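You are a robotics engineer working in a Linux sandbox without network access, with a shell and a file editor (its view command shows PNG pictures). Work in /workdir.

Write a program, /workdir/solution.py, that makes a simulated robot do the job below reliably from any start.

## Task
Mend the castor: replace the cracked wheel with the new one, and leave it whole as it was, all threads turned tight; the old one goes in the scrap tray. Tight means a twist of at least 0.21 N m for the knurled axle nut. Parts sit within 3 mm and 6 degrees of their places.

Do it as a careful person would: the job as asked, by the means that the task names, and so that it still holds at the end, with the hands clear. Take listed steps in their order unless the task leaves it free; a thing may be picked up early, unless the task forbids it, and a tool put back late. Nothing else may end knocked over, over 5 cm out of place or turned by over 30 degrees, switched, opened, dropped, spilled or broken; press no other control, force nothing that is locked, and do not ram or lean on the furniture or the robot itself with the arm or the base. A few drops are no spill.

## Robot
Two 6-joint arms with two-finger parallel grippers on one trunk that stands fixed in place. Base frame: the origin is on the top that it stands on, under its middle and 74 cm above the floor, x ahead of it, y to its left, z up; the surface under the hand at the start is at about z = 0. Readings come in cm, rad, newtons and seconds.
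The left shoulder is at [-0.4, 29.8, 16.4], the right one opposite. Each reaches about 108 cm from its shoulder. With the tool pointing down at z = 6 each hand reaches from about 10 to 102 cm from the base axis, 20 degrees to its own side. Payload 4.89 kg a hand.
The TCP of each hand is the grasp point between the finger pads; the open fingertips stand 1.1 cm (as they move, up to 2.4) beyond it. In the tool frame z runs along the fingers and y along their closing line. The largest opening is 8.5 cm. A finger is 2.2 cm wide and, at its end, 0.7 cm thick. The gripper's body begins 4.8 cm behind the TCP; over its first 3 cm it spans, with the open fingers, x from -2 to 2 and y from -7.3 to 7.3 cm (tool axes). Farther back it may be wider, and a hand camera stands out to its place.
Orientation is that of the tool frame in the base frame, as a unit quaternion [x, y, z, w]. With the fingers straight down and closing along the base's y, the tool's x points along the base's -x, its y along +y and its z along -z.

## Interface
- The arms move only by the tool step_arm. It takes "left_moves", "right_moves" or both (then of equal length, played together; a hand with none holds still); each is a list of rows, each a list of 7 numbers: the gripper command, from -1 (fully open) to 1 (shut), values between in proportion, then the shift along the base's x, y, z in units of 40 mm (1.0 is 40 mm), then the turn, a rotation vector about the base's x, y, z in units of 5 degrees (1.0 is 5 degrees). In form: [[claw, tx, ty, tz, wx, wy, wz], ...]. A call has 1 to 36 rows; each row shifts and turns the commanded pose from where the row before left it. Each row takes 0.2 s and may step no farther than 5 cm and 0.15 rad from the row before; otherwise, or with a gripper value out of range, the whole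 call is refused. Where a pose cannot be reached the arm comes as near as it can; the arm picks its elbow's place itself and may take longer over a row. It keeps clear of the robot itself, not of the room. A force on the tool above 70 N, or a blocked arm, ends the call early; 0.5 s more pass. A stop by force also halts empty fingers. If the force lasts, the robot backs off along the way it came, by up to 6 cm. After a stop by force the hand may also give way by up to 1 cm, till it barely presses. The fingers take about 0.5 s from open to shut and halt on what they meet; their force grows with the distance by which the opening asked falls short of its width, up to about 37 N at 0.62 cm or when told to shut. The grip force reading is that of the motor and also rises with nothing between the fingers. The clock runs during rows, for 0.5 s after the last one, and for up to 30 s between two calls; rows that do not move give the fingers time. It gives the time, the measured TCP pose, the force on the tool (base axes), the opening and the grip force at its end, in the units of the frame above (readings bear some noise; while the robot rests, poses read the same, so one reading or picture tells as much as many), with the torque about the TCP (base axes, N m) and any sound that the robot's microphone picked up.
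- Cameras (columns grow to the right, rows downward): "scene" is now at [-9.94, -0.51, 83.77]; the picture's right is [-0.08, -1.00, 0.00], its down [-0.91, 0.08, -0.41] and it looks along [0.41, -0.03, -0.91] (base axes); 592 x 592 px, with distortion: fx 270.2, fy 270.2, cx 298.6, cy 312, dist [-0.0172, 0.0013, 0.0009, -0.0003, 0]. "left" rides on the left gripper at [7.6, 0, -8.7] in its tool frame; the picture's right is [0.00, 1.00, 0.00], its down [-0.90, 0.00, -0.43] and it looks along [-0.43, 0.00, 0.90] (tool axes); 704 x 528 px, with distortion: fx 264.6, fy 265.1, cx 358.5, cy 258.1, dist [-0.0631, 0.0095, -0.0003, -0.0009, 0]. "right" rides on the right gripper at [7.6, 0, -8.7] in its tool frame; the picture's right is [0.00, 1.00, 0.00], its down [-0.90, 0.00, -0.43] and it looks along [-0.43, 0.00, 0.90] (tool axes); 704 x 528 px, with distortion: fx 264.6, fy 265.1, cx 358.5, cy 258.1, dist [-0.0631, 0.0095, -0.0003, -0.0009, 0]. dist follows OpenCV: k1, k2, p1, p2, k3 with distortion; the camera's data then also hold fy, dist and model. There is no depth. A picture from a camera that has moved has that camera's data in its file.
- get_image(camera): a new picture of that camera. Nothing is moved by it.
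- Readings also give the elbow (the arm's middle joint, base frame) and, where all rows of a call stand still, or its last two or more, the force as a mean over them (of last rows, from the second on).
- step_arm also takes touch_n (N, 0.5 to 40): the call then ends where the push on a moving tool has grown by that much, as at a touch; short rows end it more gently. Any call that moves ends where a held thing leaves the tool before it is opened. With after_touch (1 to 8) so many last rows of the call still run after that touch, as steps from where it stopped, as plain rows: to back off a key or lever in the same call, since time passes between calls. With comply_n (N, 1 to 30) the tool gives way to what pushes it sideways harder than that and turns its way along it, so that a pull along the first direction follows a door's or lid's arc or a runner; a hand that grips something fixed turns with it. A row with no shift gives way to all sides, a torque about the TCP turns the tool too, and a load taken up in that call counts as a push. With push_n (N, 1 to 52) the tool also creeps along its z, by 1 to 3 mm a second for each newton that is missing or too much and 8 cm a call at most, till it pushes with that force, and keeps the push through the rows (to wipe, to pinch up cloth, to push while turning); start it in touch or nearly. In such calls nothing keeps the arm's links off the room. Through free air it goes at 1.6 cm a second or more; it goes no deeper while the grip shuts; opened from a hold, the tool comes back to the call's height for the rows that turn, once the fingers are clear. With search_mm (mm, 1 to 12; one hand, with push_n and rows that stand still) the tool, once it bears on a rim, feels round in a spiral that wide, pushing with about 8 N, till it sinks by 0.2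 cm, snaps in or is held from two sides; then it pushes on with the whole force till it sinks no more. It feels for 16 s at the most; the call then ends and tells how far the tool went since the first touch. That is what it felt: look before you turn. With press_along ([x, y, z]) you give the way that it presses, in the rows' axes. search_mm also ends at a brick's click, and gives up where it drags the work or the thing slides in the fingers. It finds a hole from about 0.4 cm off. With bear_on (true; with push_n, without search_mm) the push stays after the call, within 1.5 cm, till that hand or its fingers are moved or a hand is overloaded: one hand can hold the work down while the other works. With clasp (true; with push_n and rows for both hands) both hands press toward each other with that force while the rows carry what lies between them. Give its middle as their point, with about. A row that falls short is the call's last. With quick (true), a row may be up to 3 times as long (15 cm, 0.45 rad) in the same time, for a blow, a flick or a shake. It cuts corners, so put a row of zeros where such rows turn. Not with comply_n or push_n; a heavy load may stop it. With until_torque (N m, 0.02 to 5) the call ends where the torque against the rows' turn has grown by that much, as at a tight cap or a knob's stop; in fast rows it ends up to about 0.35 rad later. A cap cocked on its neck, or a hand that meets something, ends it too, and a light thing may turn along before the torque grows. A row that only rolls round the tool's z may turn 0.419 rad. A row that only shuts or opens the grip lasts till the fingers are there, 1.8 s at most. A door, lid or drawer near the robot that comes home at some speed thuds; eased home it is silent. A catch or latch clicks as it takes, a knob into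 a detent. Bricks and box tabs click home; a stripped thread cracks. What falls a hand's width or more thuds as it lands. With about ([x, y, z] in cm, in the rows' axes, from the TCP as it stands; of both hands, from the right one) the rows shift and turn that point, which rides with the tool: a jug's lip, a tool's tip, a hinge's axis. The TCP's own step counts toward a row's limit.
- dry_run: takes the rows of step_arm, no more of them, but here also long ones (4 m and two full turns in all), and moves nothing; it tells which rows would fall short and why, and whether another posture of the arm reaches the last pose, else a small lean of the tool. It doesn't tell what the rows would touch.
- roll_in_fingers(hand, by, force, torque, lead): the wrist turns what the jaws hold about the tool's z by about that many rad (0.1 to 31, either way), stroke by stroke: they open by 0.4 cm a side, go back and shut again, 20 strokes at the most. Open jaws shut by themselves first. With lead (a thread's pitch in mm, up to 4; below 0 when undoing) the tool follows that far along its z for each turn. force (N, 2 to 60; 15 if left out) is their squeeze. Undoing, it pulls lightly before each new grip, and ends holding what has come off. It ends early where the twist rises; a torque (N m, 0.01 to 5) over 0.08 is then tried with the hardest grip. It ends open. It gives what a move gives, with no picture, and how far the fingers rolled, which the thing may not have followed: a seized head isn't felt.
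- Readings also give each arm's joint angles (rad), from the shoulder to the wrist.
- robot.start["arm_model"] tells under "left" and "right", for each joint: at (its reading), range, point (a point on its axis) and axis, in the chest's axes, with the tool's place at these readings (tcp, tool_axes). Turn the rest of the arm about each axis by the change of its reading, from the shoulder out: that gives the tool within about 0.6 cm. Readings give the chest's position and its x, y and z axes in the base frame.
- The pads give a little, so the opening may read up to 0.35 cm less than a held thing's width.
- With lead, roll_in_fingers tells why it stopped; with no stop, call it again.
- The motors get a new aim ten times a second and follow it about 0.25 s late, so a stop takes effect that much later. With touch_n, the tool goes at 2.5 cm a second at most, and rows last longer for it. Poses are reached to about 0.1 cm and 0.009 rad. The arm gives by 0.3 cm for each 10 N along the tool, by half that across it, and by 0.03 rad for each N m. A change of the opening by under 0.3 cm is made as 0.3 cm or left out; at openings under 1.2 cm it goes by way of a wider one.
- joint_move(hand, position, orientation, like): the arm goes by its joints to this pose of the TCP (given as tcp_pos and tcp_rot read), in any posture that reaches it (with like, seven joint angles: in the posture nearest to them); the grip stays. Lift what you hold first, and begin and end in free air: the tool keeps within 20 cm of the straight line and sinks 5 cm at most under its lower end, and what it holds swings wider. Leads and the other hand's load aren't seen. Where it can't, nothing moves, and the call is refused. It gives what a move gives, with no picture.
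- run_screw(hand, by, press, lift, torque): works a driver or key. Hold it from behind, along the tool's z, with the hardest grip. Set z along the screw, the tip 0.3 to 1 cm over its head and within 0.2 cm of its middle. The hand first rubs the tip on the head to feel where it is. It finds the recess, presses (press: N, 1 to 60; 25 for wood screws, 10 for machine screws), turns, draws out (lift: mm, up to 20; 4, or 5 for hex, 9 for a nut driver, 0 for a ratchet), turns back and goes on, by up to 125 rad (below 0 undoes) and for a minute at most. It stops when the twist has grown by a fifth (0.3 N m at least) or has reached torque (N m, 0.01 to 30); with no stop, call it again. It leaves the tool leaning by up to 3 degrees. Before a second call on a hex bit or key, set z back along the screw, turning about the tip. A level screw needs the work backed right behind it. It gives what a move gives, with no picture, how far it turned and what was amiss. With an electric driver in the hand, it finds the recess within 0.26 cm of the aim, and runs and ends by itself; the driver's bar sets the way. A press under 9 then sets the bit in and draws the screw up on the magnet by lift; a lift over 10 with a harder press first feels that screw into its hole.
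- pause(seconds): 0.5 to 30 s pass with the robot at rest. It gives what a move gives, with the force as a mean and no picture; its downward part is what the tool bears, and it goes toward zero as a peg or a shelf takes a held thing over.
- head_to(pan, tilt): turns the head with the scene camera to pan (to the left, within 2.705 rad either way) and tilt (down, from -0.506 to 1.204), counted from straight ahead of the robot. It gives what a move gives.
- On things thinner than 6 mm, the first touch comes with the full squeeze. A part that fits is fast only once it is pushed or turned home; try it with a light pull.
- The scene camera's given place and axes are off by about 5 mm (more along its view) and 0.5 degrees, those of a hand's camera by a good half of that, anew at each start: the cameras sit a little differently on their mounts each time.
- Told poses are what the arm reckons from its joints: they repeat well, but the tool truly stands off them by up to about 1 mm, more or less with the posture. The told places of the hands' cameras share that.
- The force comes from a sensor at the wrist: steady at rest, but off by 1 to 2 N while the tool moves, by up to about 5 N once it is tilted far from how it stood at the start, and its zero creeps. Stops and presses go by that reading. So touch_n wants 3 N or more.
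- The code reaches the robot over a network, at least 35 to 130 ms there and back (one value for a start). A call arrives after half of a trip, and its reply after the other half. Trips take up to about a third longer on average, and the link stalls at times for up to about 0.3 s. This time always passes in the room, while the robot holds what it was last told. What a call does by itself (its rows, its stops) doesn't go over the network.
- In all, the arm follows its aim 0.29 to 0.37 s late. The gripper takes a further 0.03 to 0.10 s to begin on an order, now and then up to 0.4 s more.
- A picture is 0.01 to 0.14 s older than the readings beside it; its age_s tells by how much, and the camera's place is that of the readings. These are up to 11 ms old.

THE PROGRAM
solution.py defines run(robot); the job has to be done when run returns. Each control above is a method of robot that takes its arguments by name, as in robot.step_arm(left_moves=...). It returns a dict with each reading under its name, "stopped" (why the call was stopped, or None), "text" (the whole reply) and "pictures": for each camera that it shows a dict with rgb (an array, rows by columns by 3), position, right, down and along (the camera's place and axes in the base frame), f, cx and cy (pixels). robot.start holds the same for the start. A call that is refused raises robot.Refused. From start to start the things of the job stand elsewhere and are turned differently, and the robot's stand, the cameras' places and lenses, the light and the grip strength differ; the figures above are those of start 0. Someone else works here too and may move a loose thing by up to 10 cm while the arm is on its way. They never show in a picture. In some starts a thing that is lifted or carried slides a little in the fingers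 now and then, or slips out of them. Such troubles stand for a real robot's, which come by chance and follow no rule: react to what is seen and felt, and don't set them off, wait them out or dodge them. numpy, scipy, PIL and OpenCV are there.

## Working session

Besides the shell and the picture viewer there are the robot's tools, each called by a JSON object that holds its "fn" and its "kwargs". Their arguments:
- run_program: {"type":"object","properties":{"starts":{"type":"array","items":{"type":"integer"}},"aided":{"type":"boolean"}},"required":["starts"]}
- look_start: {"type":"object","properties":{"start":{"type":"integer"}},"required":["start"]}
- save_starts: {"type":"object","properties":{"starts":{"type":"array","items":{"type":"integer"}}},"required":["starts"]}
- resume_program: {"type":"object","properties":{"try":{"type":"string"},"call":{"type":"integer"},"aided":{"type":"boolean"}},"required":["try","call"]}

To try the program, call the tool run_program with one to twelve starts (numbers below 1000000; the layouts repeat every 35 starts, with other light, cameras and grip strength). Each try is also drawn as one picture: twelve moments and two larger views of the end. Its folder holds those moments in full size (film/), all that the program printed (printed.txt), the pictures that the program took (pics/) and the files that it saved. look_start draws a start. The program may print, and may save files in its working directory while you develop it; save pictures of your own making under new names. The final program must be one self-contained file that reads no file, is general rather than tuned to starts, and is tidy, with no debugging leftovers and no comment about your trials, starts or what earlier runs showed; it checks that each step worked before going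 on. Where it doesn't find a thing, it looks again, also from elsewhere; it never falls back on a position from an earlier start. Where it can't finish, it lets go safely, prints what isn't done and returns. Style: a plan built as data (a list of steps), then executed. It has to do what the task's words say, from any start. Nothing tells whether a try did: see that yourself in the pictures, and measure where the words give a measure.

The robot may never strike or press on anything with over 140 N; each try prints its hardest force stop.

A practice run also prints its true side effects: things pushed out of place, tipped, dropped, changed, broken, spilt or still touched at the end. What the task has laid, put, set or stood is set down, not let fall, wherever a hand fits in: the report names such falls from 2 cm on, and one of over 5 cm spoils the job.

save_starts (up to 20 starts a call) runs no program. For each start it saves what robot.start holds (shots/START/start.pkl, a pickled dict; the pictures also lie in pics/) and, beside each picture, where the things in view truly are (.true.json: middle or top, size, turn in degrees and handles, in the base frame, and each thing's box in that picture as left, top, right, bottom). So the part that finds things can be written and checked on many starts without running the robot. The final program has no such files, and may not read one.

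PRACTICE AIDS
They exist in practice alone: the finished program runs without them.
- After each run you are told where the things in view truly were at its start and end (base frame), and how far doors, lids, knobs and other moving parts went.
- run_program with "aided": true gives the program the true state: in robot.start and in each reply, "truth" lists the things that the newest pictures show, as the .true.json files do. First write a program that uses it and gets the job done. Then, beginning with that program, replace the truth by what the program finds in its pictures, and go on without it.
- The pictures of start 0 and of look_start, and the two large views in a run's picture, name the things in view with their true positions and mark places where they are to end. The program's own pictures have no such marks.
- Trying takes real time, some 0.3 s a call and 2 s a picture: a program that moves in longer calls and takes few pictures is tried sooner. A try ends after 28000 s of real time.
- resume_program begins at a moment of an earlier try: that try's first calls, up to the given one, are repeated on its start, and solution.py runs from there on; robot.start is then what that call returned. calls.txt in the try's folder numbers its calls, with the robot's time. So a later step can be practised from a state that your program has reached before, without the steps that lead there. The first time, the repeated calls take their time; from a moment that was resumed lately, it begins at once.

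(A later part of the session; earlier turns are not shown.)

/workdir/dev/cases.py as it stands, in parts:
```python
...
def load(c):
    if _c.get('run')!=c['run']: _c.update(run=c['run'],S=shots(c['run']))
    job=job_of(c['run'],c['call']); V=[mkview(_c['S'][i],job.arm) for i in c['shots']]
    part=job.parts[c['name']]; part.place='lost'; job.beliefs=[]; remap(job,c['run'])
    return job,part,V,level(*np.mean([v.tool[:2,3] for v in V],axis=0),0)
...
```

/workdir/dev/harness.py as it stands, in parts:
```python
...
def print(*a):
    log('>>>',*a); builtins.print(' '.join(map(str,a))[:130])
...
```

{"fn": "run_program", "kwargs": {"starts": [161,162,163,164,165,166,167,168,169,170,171,172], "aided": false}}

```text
start 161: the program ran to its end; ended at 767 s after 553 calls; force stops 0; side effects: none; picture: runs/045_start161/film.png
truly, at the start (base frame, cm): new wheel middle [54.9, -40.5, 1.4], turned -36.0 degrees; brake block middle [29.1, -14.7, 6.0], turned -45.0 degrees; outer wheel middle [28.3, -15.6, 7.7], turned -45.0 degrees; thread guard middle [28.3, -15.6, 8.8], turned -45.0 degrees; fork plate middle [31.0, -12.8, 10.2], turned -45.0 degrees; thick washer middle [28.3, -15.6, 10.4], turned -45.0 degrees; knurled axle nut middle [28.3, -15.6, 11.4], turned -45.0 degrees; cracked wheel middle [28.3, -15.6, 4.3], turned -45.0 degrees; scrap tray top [8.1, 13.1, 0.4], turned -45.0 degrees; leaflet middle [58.9, -2.1, 13.3], turned -44.0 degrees
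truly, at the end (base frame, cm): new wheel middle [28.3, -15.5, 4.3], turned -35.0 degrees; brake block middle [29.1, -14.7, 6.0], turned -45.0 degrees; outer wheel middle [28.3, -15.6, 7.7], turned -45.0 degrees; thread guard middle [28.3, -15.6, 8.8], turned -50.0 degrees; fork plate middle [31.0, -12.9, 10.2], turned -45.0 degrees; knurled axle nut middle [28.3, -15.6, 11.4], turned -176.0 degrees; cracked wheel middle [8.3, 13.2, 1.8], turned -45.0 degrees; scrap tray top [8.1, 13.1, 0.4], turned -45.0 degrees; leaflet middle [58.9, -2.1, 13.3], turned -44.0 degrees
The castor is mended.

start 162: the program ran to its end; ended at 929 s after 595 calls; force stops 0; side effects: none; picture: runs/045_start162/film.png
truly, at the start (base frame, cm): new wheel middle [36.1, -27.8, 1.4], turned -99.0 degrees; brake block middle [29.1, -14.7, 6.0], turned -45.0 degrees; outer wheel middle [28.3, -15.6, 7.7], turned -45.0 degrees; thread guard middle [28.3, -15.6, 8.8], turned -45.0 degrees; fork plate middle [31.0, -12.8, 10.2], turned -45.0 degrees; thick washer middle [28.3, -15.6, 10.4], turned -45.0 degrees; knurled axle nut middle [28.3, -15.6, 11.4], turned -45.0 degrees; cracked wheel middle [28.3, -15.6, 4.3], turned -45.0 degrees; scrap tray top [8.1, 13.1, 0.4], turned -45.0 degrees; leaflet middle [54.6, 2.3, 13.3], turned -46.0 degrees
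truly, at the end (base frame, cm): new wheel middle [28.3, -15.6, 4.3], turned -99.0 degrees; brake block middle [29.1, -14.7, 6.0], turned -45.0 degrees; outer wheel middle [28.3, -15.6, 7.7], turned -64.0 degrees; thread guard middle [28.3, -15.6, 8.8], turned -45.0 degrees; fork plate middle [31.0, -12.8, 10.2], turned -45.0 degrees; knurled axle nut middle [28.3, -15.6, 11.4], turned -174.0 degrees; cracked wheel middle [8.2, 13.2, 1.8], turned -45.0 degrees; scrap tray top [8.1, 13.1, 0.4], turned -45.0 degrees; leaflet middle [54.6, 2.3, 13.3], turned -46.0 degrees
Trouble in the step 'take off the fork plate': stopped in row 17 (right hand): the held thing left the tool; the commanded pose is now the measured one
Trouble in the step 'fit the outer wheel': stopped in row 7 (right hand): the held thing left the tool; the commanded pose is now the measured one
The castor is mended.

start 163: the program ran to its end; ended at 790 s after 569 calls; force stops 0; side effects: none; picture: runs/045_start163/film.png
truly, at the start (base frame, cm): new wheel middle [54.7, -29.3, 1.4], turned -121.0 degrees; brake block middle [29.1, -14.7, 6.0], turned -45.0 degrees; outer wheel middle [28.3, -15.6, 7.7], turned -45.0 degrees; thread guard middle [28.3, -15.6, 8.8], turned -45.0 degrees; fork plate middle [31.0, -12.8, 10.2], turned -45.0 degrees; thick washer middle [28.3, -15.6, 10.4], turned -45.0 degrees; knurled axle nut middle [28.3, -15.6, 11.4], turned -45.0 degrees; cracked wheel middle [28.3, -15.6, 4.3], turned -45.0 degrees; scrap tray top [8.1, 13.1, 0.4], turned -45.0 degrees; leaflet middle [57.3, -0.6, 13.3], turned -43.0 degrees
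truly, at the end (base frame, cm): new wheel middle [28.3, -15.6, 4.3], turned -121.0 degrees; outer wheel middle [28.3, -15.6, 7.7], turned -45.0 degrees; thread guard middle [28.3, -15.6, 8.8], turned -45.0 degrees; fork plate middle [31.0, -12.9, 10.2], turned -45.0 degrees; thick washer middle [28.3, -15.6, 10.4], turned 45.0 degrees; knurled axle nut middle [28.3, -15.6, 11.4], turned -165.0 degrees; cracked wheel middle [8.2, 13.1, 1.8], turned 45.0 degrees; scrap tray top [8.1, 13.1, 0.4], turned -45.0 degrees; leaflet middle [57.3, -0.6, 13.3], turned -43.0 degrees
The castor is mended.

start 164: the program ran to its end; ended at 908 s after 614 calls; force stops 0; side effects: none; picture: runs/045_start164/film.png
truly, at the start (base frame, cm): new wheel middle [44.4, -34.6, 1.4], turned 19.0 degrees; brake block middle [29.1, -14.7, 6.0], turned -45.0 degrees; outer wheel middle [28.3, -15.6, 7.7], turned -45.0 degrees; thread guard middle [28.3, -15.6, 8.8], turned -45.0 degrees; fork plate middle [31.0, -12.8, 10.2], turned -45.0 degrees; thick washer middle [28.3, -15.6, 10.4], turned -45.0 degrees; knurled axle nut middle [28.3, -15.6, 11.4], turned -45.0 degrees; cracked wheel middle [28.3, -15.6, 4.3], turned -45.0 degrees; scrap tray top [8.1, 13.1, 0.4], turned -45.0 degrees; leaflet middle [52.8, 3.5, 13.3], turned -49.0 degrees
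truly, at the end (base frame, cm): new wheel middle [28.3, -15.6, 4.3], turned 19.0 degrees; brake block middle [29.1, -14.7, 6.0], turned -45.0 degrees; outer wheel middle [28.3, -15.5, 7.7], turned -45.0 degrees; thread guard middle [28.3, -15.5, 8.8], turned -44.0 degrees; fork plate middle [31.0, -12.9, 10.2], turned -45.0 degrees; knurled axle nut middle [28.3, -15.6, 11.4], turned -174.0 degrees; cracked wheel middle [8.3, 13.2, 1.8], turned -45.0 degrees; scrap tray top [8.1, 13.1, 0.4], turned -45.0 degrees; leaflet middle [52.8, 3.5, 13.3], turned -49.0 degrees
Trouble in the step 'put the cracked wheel in the scrap tray': stopped in row 10 (right hand): the held thing left the tool; the commanded pose is now the measured one
Trouble in the step 'fit the washer': stopped in row 4 (right hand): the held thing left the tool; the commanded pose is now the measured one
The castor is mended.

start 165: the program ran to its end; ended at 903 s after 578 calls; force stops 0; side effects: none; picture: runs/045_start165/film.png
truly, at the start (base frame, cm): new wheel middle [18.5, -2.6, 1.4], turned 51.0 degrees; brake block middle [27.7, 13.3, 6.0], turned -135.0 degrees; outer wheel middle [26.9, 14.1, 7.7], turned -135.0 degrees; thread guard middle [26.9, 14.1, 8.8], turned -135.0 degrees; fork plate middle [29.6, 11.4, 10.2], turned -135.0 degrees; thick washer middle [26.9, 14.1, 10.4], turned -135.0 degrees; knurled axle nut middle [26.9, 14.1, 11.4], turned -135.0 degrees; cracked wheel middle [26.9, 14.1, 4.3], turned -135.0 degrees; scrap tray top [55.5, 34.3, 0.4], turned -135.0 degrees; leaflet middle [54.4, 0.1, 13.3], turned -134.0 degrees; scrap tray middle [55.5, 34.3, 2.0], turned -135.0 degrees
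truly, at the end (base frame, cm): new wheel middle [26.9, 14.1, 4.3], turned 58.0 degrees; outer wheel middle [26.9, 14.1, 7.7], turned -135.0 degrees; thread guard middle [26.9, 14.2, 8.8], turned -135.0 degrees; fork plate middle [29.5, 11.4, 10.2], turned -135.0 degrees; knurled axle nut middle [26.9, 14.1, 11.4], turned 92.0 degrees; cracked wheel middle [55.8, 34.1, 1.8], turned -135.0 degrees; leaflet middle [54.4, 0.1, 13.3], turned -134.0 degrees
Trouble in the step 'fit the new wheel': stopped in row 3 (left hand): the held thing left the tool; the commanded pose is now the measured one
The castor is mended.

start 166: the program ran to its end; ended at 905 s after 576 calls; force stops 0; side effects: none; picture: runs/045_start166/film.png
truly, at the start (base frame, cm): new wheel middle [10.8, -8.2, 1.4], turned -118.0 degrees; brake block middle [27.7, 13.3, 6.0], turned -135.0 degrees; outer wheel middle [26.9, 14.1, 7.7], turned -135.0 degrees; thread guard middle [26.9, 14.1, 8.8], turned -135.0 degrees; fork plate middle [29.6, 11.4, 10.2], turned -135.0 degrees; thick washer middle [26.9, 14.1, 10.4], turned -135.0 degrees; knurled axle nut middle [26.9, 14.1, 11.4], turned -135.0 degrees; cracked wheel middle [26.9, 14.1, 4.3], turned -135.0 degrees; scrap tray top [55.5, 34.3, 0.4], turned -135.0 degrees; leaflet middle [52.1, -1.1, 13.3], turned -130.0 degrees; scrap tray middle [55.5, 34.3, 2.0], turned -135.0 degrees
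truly, at the end (base frame, cm): new wheel middle [26.8, 14.1, 4.3], turned 62.0 degrees; brake block middle [27.7, 13.3, 6.0], turned -135.0 degrees; outer wheel middle [26.9, 14.1, 7.7], turned -131.0 degrees; thread guard middle [26.9, 14.1, 8.8], turned -135.0 degrees; fork plate middle [29.6, 11.4, 10.2], turned -135.0 degrees; knurled axle nut middle [26.9, 14.1, 11.4], turned 91.0 degrees; cracked wheel middle [55.8, 34.2, 1.8], turned -135.0 degrees; leaflet middle [52.1, -1.1, 13.3], turned -130.0 degrees
The castor is mended.

start 167: the program ran to its end; ended at 821 s after 578 calls; force stops 0; side effects: none; picture: runs/045_start167/film.png
truly, at the start (base frame, cm): new wheel middle [52.6, -27.9, 1.4], turned 146.0 degrees; brake block middle [29.1, -14.7, 6.0], turned -45.0 degrees; outer wheel middle [28.3, -15.6, 7.7], turned -45.0 degrees; thread guard middle [28.3, -15.6, 8.8], turned -45.0 degrees; fork plate middle [31.0, -12.8, 10.2], turned -45.0 degrees; thick washer middle [28.3, -15.6, 10.4], turned -45.0 degrees; knurled axle nut middle [28.3, -15.6, 11.4], turned -45.0 degrees; cracked wheel middle [28.3, -15.6, 4.3], turned -45.0 degrees; scrap tray top [8.1, 13.1, 0.4], turned -45.0 degrees; leaflet middle [51.5, 7.7, 13.3], turned -45.0 degrees
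truly, at the end (base frame, cm): new wheel middle [28.3, -15.6, 4.3], turned 146.0 degrees; brake block middle [29.1, -14.7, 6.0], turned -44.0 degrees; outer wheel middle [28.3, -15.5, 7.7], turned -45.0 degrees; thread guard middle [28.3, -15.6, 8.8], turned -32.0 degrees; fork plate middle [31.0, -12.9, 10.2], turned -45.0 degrees; thick washer middle [28.3, -15.5, 10.4], turned 45.0 degrees; knurled axle nut middle [28.3, -15.6, 11.4], turned -177.0 degrees; cracked wheel middle [8.3, 12.9, 1.8], turned 45.0 degrees; scrap tray top [8.1, 13.1, 0.4], turned -45.0 degrees; leaflet middle [51.5, 7.7, 13.3], turned -45.0 degrees
Trouble in the step 'take off the washer': stopped in row 5 (right hand): the held thing left the tool; the commanded pose is now the measured one
The castor is mended.

start 168: the program ran to its end; ended at 847 s after 578 calls; force stops 0; side effects: none; picture: runs/045_start168/film.png
truly, at the start (base frame, cm): new wheel middle [34.4, -37.6, 1.4], turned 38.0 degrees; brake block middle [29.1, -14.7, 6.0], turned -45.0 degrees; outer wheel middle [28.3, -15.6, 7.7], turned -45.0 degrees; thread guard middle [28.3, -15.6, 8.8], turned -45.0 degrees; fork plate middle [31.0, -12.8, 10.2], turned -45.0 degrees; knurled axle nut middle [28.3, -15.6, 11.4], turned -45.0 degrees; cracked wheel middle [28.3, -15.6, 4.3], turned -45.0 degrees; scrap tray top [8.1, 13.1, 0.4], turned -45.0 degrees; leaflet middle [53.6, -1.4, 13.3], turned -54.0 degrees
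truly, at the end (base frame, cm): new wheel middle [28.3, -15.6, 4.3], turned 38.0 degrees; outer wheel middle [28.3, -15.6, 7.7], turned -78.0 degrees; thread guard middle [28.3, -15.6, 8.8], turned -45.0 degrees; fork plate middle [31.0, -12.9, 10.2], turned -45.0 degrees; knurled axle nut middle [28.3, -15.6, 11.4], turned -174.0 degrees; cracked wheel middle [8.3, 12.9, 1.8], turned 45.0 degrees; scrap tray top [8.1, 13.1, 0.4], turned -45.0 degrees; leaflet middle [53.6, -1.4, 13.3], turned -54.0 degrees
Trouble in the step 'fit the outer wheel': the outer wheel has moved
The castor is mended.

start 169: the program ran to its end; ended at 859 s after 556 calls; force stops 0; side effects: none; picture: runs/045_start169/film.png
truly, at the start (base frame, cm): new wheel middle [54.4, -29.9, 1.4], turned -155.0 degrees; brake block middle [29.1, -14.7, 6.0], turned -45.0 degrees; outer wheel middle [28.3, -15.6, 7.7], turned -45.0 degrees; thread guard middle [28.3, -15.6, 8.8], turned -45.0 degrees; fork plate middle [31.0, -12.8, 10.2], turned -45.0 degrees; thick washer middle [28.3, -15.6, 10.4], turned -45.0 degrees; knurled axle nut middle [28.3, -15.6, 11.4], turned -45.0 degrees; cracked wheel middle [28.3, -15.6, 4.3], turned -45.0 degrees; scrap tray top [8.1, 13.1, 0.4], turned -45.0 degrees; leaflet middle [49.4, 5.9, 13.3], turned -42.0 degrees
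truly, at the end (base frame, cm): new wheel middle [28.3, -15.6, 4.3], turned -155.0 degrees; outer wheel middle [28.3, -15.6, 7.7], turned -40.0 degrees; thread guard middle [28.3, -15.5, 8.8], turned -44.0 degrees; fork plate middle [31.0, -12.9, 10.2], turned -45.0 degrees; thick washer middle [28.3, -15.5, 10.4], turned 44.0 degrees; knurled axle nut middle [28.3, -15.6, 11.4], turned -173.0 degrees; cracked wheel middle [8.3, 13.2, 1.8], turned -75.0 degrees; scrap tray top [8.1, 13.1, 0.4], turned -45.0 degrees; leaflet middle [49.4, 5.9, 13.3], turned -42.0 degrees
The castor is mended.

start 170: the program ran to its end; ended at 828 s after 555 calls; force stops 0; side effects: none; picture: runs/045_start170/film.png
truly, at the start (base frame, cm): new wheel middle [17.2, -0.4, 1.4], turned 63.0 degrees; brake block middle [27.7, 13.3, 6.0], turned -135.0 degrees; outer wheel middle [26.9, 14.1, 7.7], turned -135.0 degrees; thread guard middle [26.9, 14.1, 8.8], turned -135.0 degrees; fork plate middle [29.6, 11.4, 10.2], turned -135.0 degrees; knurled axle nut middle [26.9, 14.1, 11.4], turned -135.0 degrees; cracked wheel middle [26.9, 14.1, 4.3], turned -135.0 degrees; scrap tray top [55.5, 34.3, 0.4], turned -135.0 degrees; leaflet middle [54.1, -0.5, 13.3], turned -136.0 degrees; scrap tray middle [55.5, 34.3, 2.0], turned -135.0 degrees
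truly, at the end (base frame, cm): new wheel middle [26.9, 14.2, 4.3], turned 74.0 degrees; brake block middle [27.7, 13.3, 6.0], turned -135.0 degrees; outer wheel middle [26.9, 14.1, 7.7], turned -135.0 degrees; thread guard middle [26.9, 14.1, 8.8], turned -135.0 degrees; fork plate middle [29.6, 11.5, 10.2], turned -135.0 degrees; knurled axle nut middle [26.9, 14.1, 11.4], turned 99.0 degrees; cracked wheel middle [55.7, 34.1, 1.8], turned -135.0 degrees; leaflet middle [54.1, -0.5, 13.3], turned -136.0 degrees
The castor is mended.

start 171: the program ran to its end; ended at 832 s after 556 calls; force stops 0; side effects: none; picture: runs/045_start171/film.png
truly, at the start (base frame, cm): new wheel middle [46.5, -20.7, 1.4], turned -176.0 degrees; brake block middle [29.1, -14.7, 6.0], turned -45.0 degrees; outer wheel middle [28.3, -15.6, 7.7], turned -45.0 degrees; thread guard middle [28.3, -15.6, 8.8], turned -45.0 degrees; fork plate middle [31.0, -12.8, 10.2], turned -45.0 degrees; thick washer middle [28.3, -15.6, 10.4], turned -45.0 degrees; knurled axle nut middle [28.3, -15.6, 11.4], turned -45.0 degrees; cracked wheel middle [28.3, -15.6, 4.3], turned -45.0 degrees; scrap tray top [8.1, 13.1, 0.4], turned -45.0 degrees; leaflet middle [48.8, 6.0, 13.3], turned -45.0 degrees
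truly, at the end (base frame, cm): new wheel middle [28.3, -15.6, 4.3], turned -176.0 degrees; outer wheel middle [28.3, -15.6, 7.7], turned -51.0 degrees; thread guard middle [28.3, -15.6, 8.8], turned -52.0 degrees; fork plate middle [31.0, -12.9, 10.2], turned -45.0 degrees; knurled axle nut middle [28.3, -15.6, 11.4], turned -173.0 degrees; cracked wheel middle [8.3, 13.3, 1.8], turned -75.0 degrees; scrap tray top [8.1, 13.1, 0.4], turned -45.0 degrees; leaflet middle [48.8, 6.0, 13.3], turned -45.0 degrees
Trouble in the step 'take off the brake block': stopped in row 13 (right hand): the held thing left the tool; the commanded pose is now the measured one
The castor is mended.

start 172: the program ran to its end; ended at 927 s after 603 calls; force stops 0; side effects: none; picture: runs/045_start172/film.png
truly, at the start (base frame, cm): new wheel middle [43.4, -25.0, 1.4], turned -158.0 degrees; brake block middle [29.1, -14.7, 6.0], turned -45.0 degrees; outer wheel middle [28.3, -15.6, 7.7], turned -45.0 degrees; thread guard middle [28.3, -15.6, 8.8], turned -45.0 degrees; fork plate middle [31.0, -12.8, 10.2], turned -45.0 degrees; thick washer middle [28.3, -15.6, 10.4], turned -45.0 degrees; knurled axle nut middle [28.3, -15.6, 11.4], turned -45.0 degrees; cracked wheel middle [28.3, -15.6, 4.3], turned -45.0 degrees; scrap tray top [8.1, 13.1, 0.4], turned -45.0 degrees; leaflet middle [52.5, 2.0, 13.3], turned -51.0 degrees
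truly, at the end (base frame, cm): new wheel middle [28.3, -15.5, 4.3], turned -161.0 degrees; outer wheel middle [28.3, -15.6, 7.7], turned -45.0 degrees; thread guard middle [28.3, -15.5, 8.8], turned -45.0 degrees; fork plate middle [31.0, -12.8, 10.2], turned -46.0 degrees; thick washer middle [28.3, -15.6, 10.4], turned -32.0 degrees; knurled axle nut middle [28.3, -15.6, 11.4], turned -173.0 degrees; cracked wheel middle [8.2, 13.3, 1.8], turned -75.0 degrees; scrap tray top [8.1, 13.1, 0.4], turned -45.0 degrees; leaflet middle [52.5, 2.0, 13.3], turned -51.0 degrees
Trouble in the step 'take off the washer': stopped in row 9 (right hand): the held thing left the tool; the commanded pose is now the measured one
Trouble in the step 'fit the new wheel': the new wheel has moved
The castor is mended.
```

```bash
cd /workdir && ls runs/045_start164 runs/045_start164/film && ls runs/045_start164/pics | tail -6 && tail -32 runs/045_start164/calls.txt | cut -c1-260
```

```text
runs/045_start164:
calls.txt
film
film.png
pics
printed.txt
solution.py

runs/045_start164/film:
00_0s.png
01_26s.png
02_63s.png
03_103s.png
04_148s.png
05_206s.png
06_321s.png
07_440s.png
08_574s.png
09_672s.png
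10_794s.png
11_908s.png
586_right.json
586_right.png
590_right.json
590_right.png
668_right.json
668_right.png
583 844.0 s step_arm
584 845.3 s step_arm
585 848.8 s step_arm
586 850.1 s step_arm
587 850.9 s step_arm
588 858.8 s step_arm
589 863.8 s step_arm
590 864.7 s step_arm
591 866.8 s step_arm
592 870.3 s step_arm
593 871.6 s step_arm
594 872.4 s step_arm
595 880.4 s step_arm
596 884.5 s step_arm
597 885.4 s step_arm
598 886.7 s step_arm
599 890.2 s step_arm
600 891.5 s step_arm
601 892.3 s step_arm
602 895.5 s step_arm
603 896.8 s step_arm
604 897.9 s step_arm
605 899.1 s step_arm
606 900.0 s step_arm
607 900.9 s step_arm
608 901.8 s step_arm
609 902.7 s step_arm
610 904.0 s step_arm
611 905.1 s step_arm
612 906.2 s pause
613 906.2 s get_image
614 907.8 s step_arm
```

View /workdir/runs/045_start164/film.png

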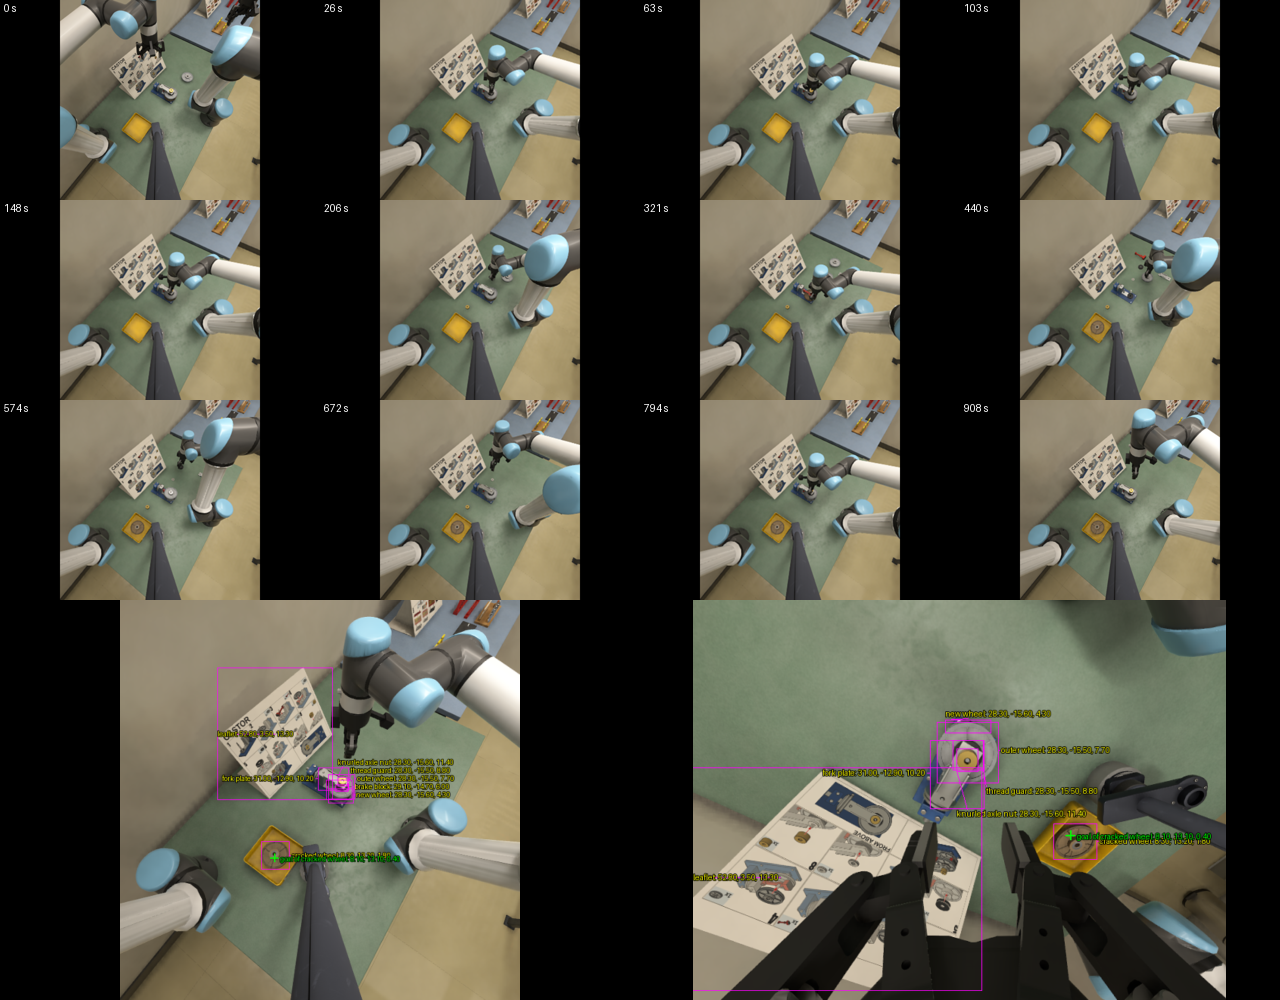

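```bash
cd /workdir && cat > dev/ends.py <<'E'
import sys,glob,json,cv2,numpy as np,os
rows=[]
for d in sorted(glob.glob(f'runs/{sys.argv[1]}_start*')):
    ps=sorted([p for p in glob.glob(d+'/pics/*.png') if 'scene' not in p],key=lambda p:int(os.path.basename(p).split('_')[0]))
    left='left' in ps[-1]
    A=np.array([26.9,14.1,10.3] if left else [28.3,-15.6,10.3])
    # last picture, and the last one taken right over the axle before the nut was fetched
    def proj(p):
        j=json.load(open(p[:-4]+'.json')); v=A-np.array(j['position'])
        z=v@j['along']; return j['cx']+j['f']*(v@j['right'])/z, j['cy']+j['f']*(v@j['down'])/z, np.linalg.norm(v)
    near=[p for p in ps if proj(p)[2]<19.5 and abs(proj(p)[0]-358)<40]
    tiles=[]
    for p in (near[-3],near[-1]):
        x,y,_=proj(p); im=cv2.imread(p); x,y=int(x),int(y)
        t=cv2.getRectSubPix(im,(170,200),(x,y-15)); t=cv2.resize(t,None,fx=1.4,fy=1.4,interpolation=cv2.INTER_CUBIC)
        cv2.putText(t,d[-3:]+' '+os.path.basename(p)[:3],(3,14),0,0.5,(0,255,255),1); tiles.append(t)
    rows.append(np.hstack(tiles))
while len(rows)%3: rows.append(rows[0]*0)
cv2.imwrite('/tmp/ends.png',np.vstack([np.hstack(rows[i:i+3]) for i in range(0,len(rows),3)]))
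E
python3 dev/ends.py 045; cat runs/045_start164/pics/668_right.json | head -c 900; md5sum runs/045_start164/solution.py solution.py
```

```text
{"position": [26.33, -22.77, 26.6], "right": [-0.9683, 0.2497, -0.0019], "down": [0.2245, 0.874, 0.4308], "along": [0.1092, 0.4167, -0.9025], "f": 264.6, "cx": 358.5, "cy": 258.1, "fy": 265.1, "dist": [-0.0631, 0.0095, -0.0003, -0.0009, 0], "model": "radial", "age_s": 0.046}aa139ec39476c868d7894f4319143d32  runs/045_start164/solution.py
aa139ec39476c868d7894f4319143d32  solution.py
```

View /tmp/ends.png

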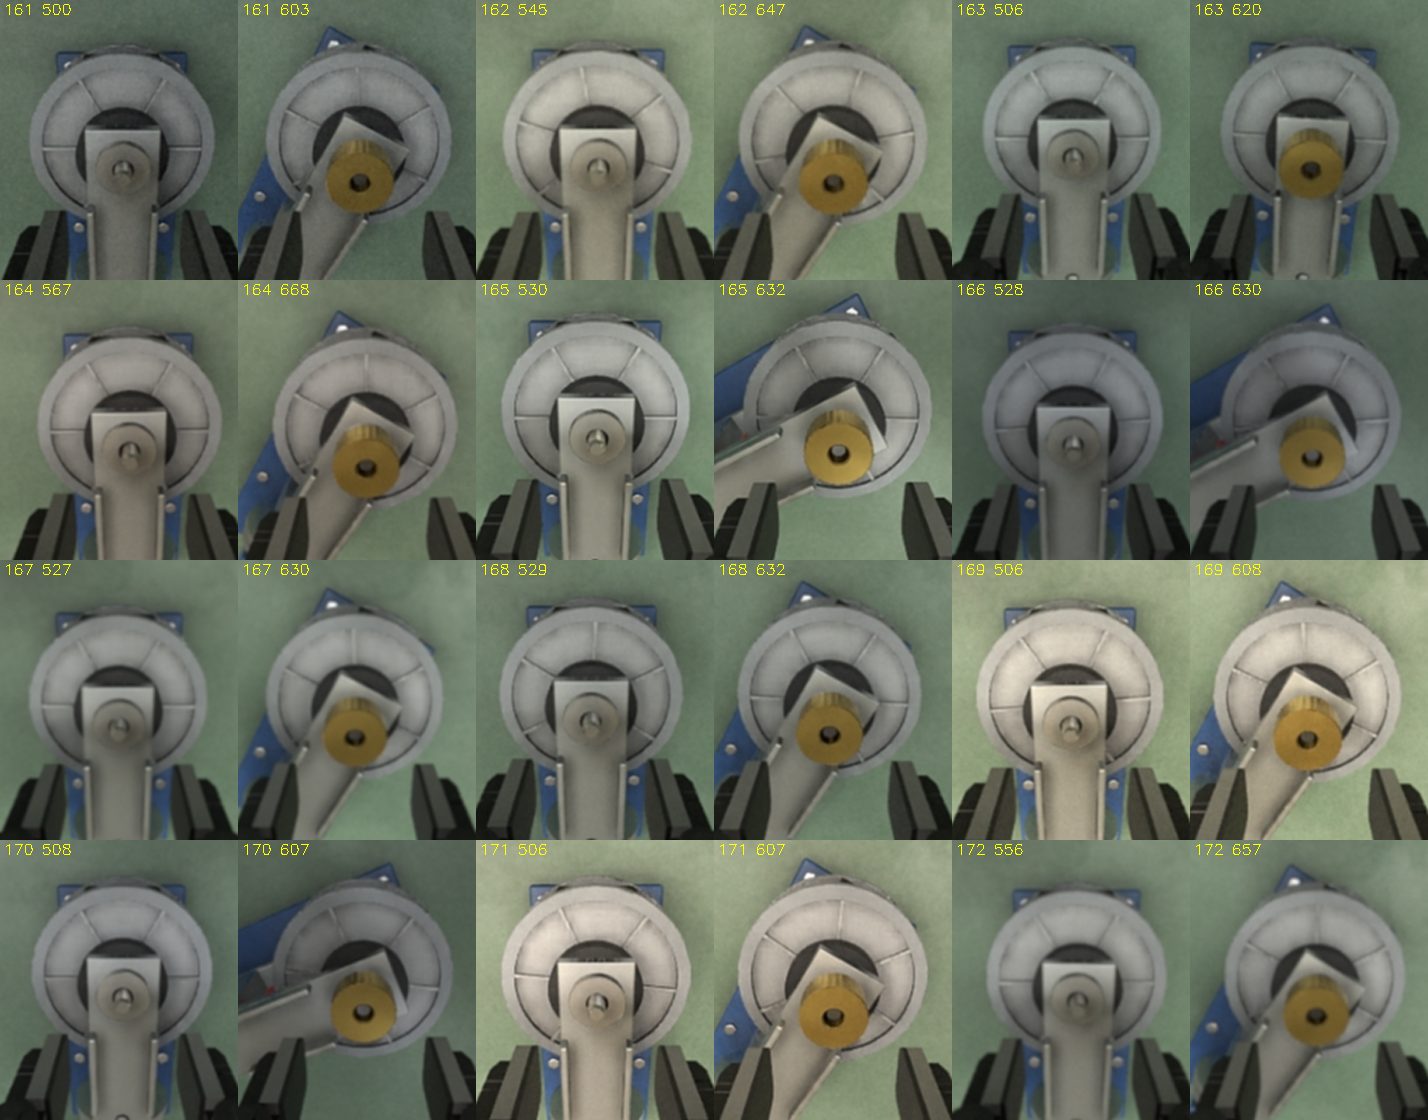

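```bash
cd /workdir && cat > dev/brakes.py <<'E'
import sys,glob,json,cv2,numpy as np,os
tiles=[]
for d in sorted(glob.glob(f'runs/{sys.argv[1]}_start*')):
    ps=sorted([p for p in glob.glob(d+'/pics/*.png') if 'scene' not in p],key=lambda p:int(os.path.basename(p).split('_')[0]))
    left='left' in ps[-1]
    A=np.array([26.9,14.1,6.2] if left else [28.3,-15.6,6.2]); yaw=np.radians(-45 if left else 45); ex=np.array([np.cos(yaw),np.sin(yaw),0])
    def proj(p,P):
        j=json.load(open(p[:-4]+'.json')); v=P-np.array(j['position'])
        z=v@j['along']; return j['cx']+j['f']*(v@j['right'])/z, j['cy']+j['f']*(v@j['down'])/z, np.linalg.norm(v)
    got=[]
    for p in ps:
        x,y,r=proj(p,A)
        if r<26 and abs(x-358)<25 and 100<y<400:
            im=cv2.imread(p).astype(int); ok=True
            for s in (-3.1,2.5):
                u,v,_=proj(p,A+s*ex+[0,0,0.4*(s<0)]); b,g,rr=im[int(v),int(u)]; ok&=rr>1.6*g
            if ok: got.append(p)
    p=got[-1]; im=cv2.imread(p); x,y,_=proj(p,A)
    for s in (0,6.02):
        u,v,_=proj(p,A+s*ex+[0,0,0.75*(s>0)]); cv2.drawMarker(im,(round(u),round(v)),(0,255,0),cv2.MARKER_CROSS,5)
    t=cv2.resize(cv2.getRectSubPix(im,(150,220),(x,y+15)),None,fx=1.5,fy=1.5,interpolation=cv2.INTER_CUBIC)
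    cv2.putText(t,d[-3:]+' '+os.path.basename(p)[:3],(3,14),0,0.5,(0,255,255),1); tiles.append(t)
while len(tiles)%6: tiles.append(tiles[0]*0)
cv2.imwrite('/tmp/brakes.png',np.vstack([np.hstack(tiles[i:i+6]) for i in range(0,len(tiles),6)]))
E
python3 dev/brakes.py 045
```

```text
Traceback (most recent call last):
  File "/workdir/dev/brakes.py", line 18, in <module>
    p=got[-1]; im=cv2.imread(p); x,y,_=proj(p,A)
      ~~~^^^^
IndexError: list index out of range
```

View /tmp/brakes.png

```text
The path /tmp/brakes.png does not exist. Please provide a valid path.
```

```bash
cd /workdir && sed -i 's/for s in (-3.1,2.5):/for s in (2.5,):/; s/ok&=rr>1.6\*g/ok\&=rr>1.4*g/' dev/brakes.py && python3 dev/brakes.py 045
```

```text
Traceback (most recent call last):
  File "/workdir/dev/brakes.py", line 18, in <module>
    p=got[-1]; im=cv2.imread(p); x,y,_=proj(p,A)
      ~~~^^^^
IndexError: list index out of range
```

View /tmp/brakes.png

```text
The path /tmp/brakes.png does not exist. Please provide a valid path.
```

```bash
cd /workdir && python3 - <<'E'
s=open('dev/brakes.py').read()
a=s.index("    for p in ps:\n        x,y,r"); b=s.index("    p=got[-1]")
s=s[:a]+'''    for p in ps:
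        c=np.array(json.load(open(p[:-4]+'.json'))['position'])-A
        if abs(c@ex+3.55+7.6)<0.9 and abs(np.cross(ex,c)[2])<0.8 and c[2]<21.5: got.append(p)
    print(d,[os.path.basename(g)[:3] for g in got])
'''+s[b:]
open('dev/brakes.py','w').write(s)
E
python3 dev/brakes.py 045
```

```text
runs/045_start161 ['253', '354', '366']
runs/045_start162 ['267', '365', '379']
runs/045_start163 ['254', '360', '372']
runs/045_start164 ['256', '388', '400']
runs/045_start165 ['256', '384', '396']
runs/045_start166 ['277', '380', '392']
runs/045_start167 ['281', '382', '393']
runs/045_start168 ['261', '369', '380']
runs/045_start169 ['255', '360', '372']
runs/045_start170 ['257', '360', '372']
runs/045_start171 ['255', '360', '371']
runs/045_start172 ['305', '409', '421']
```

View /tmp/brakes.png

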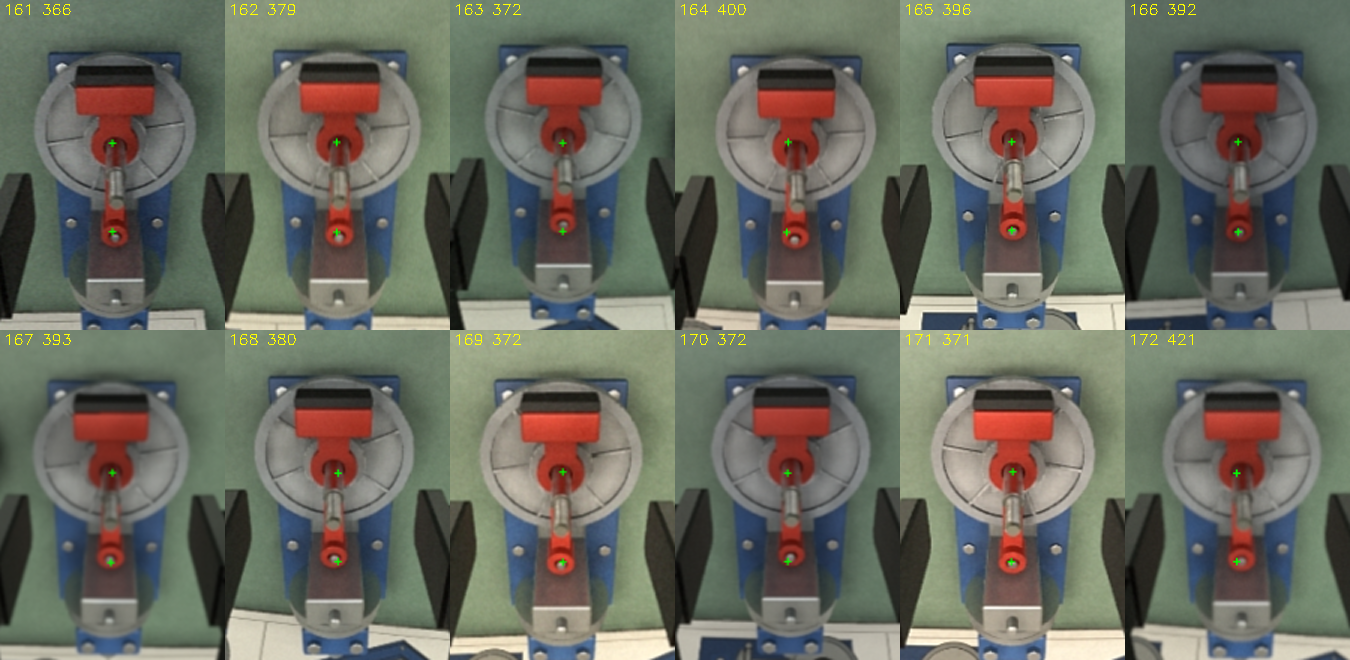

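{"fn": "run_program", "kwargs": {"starts": [10], "aided": false}}

```text
start 10: the simulator could not run this start; take another
```

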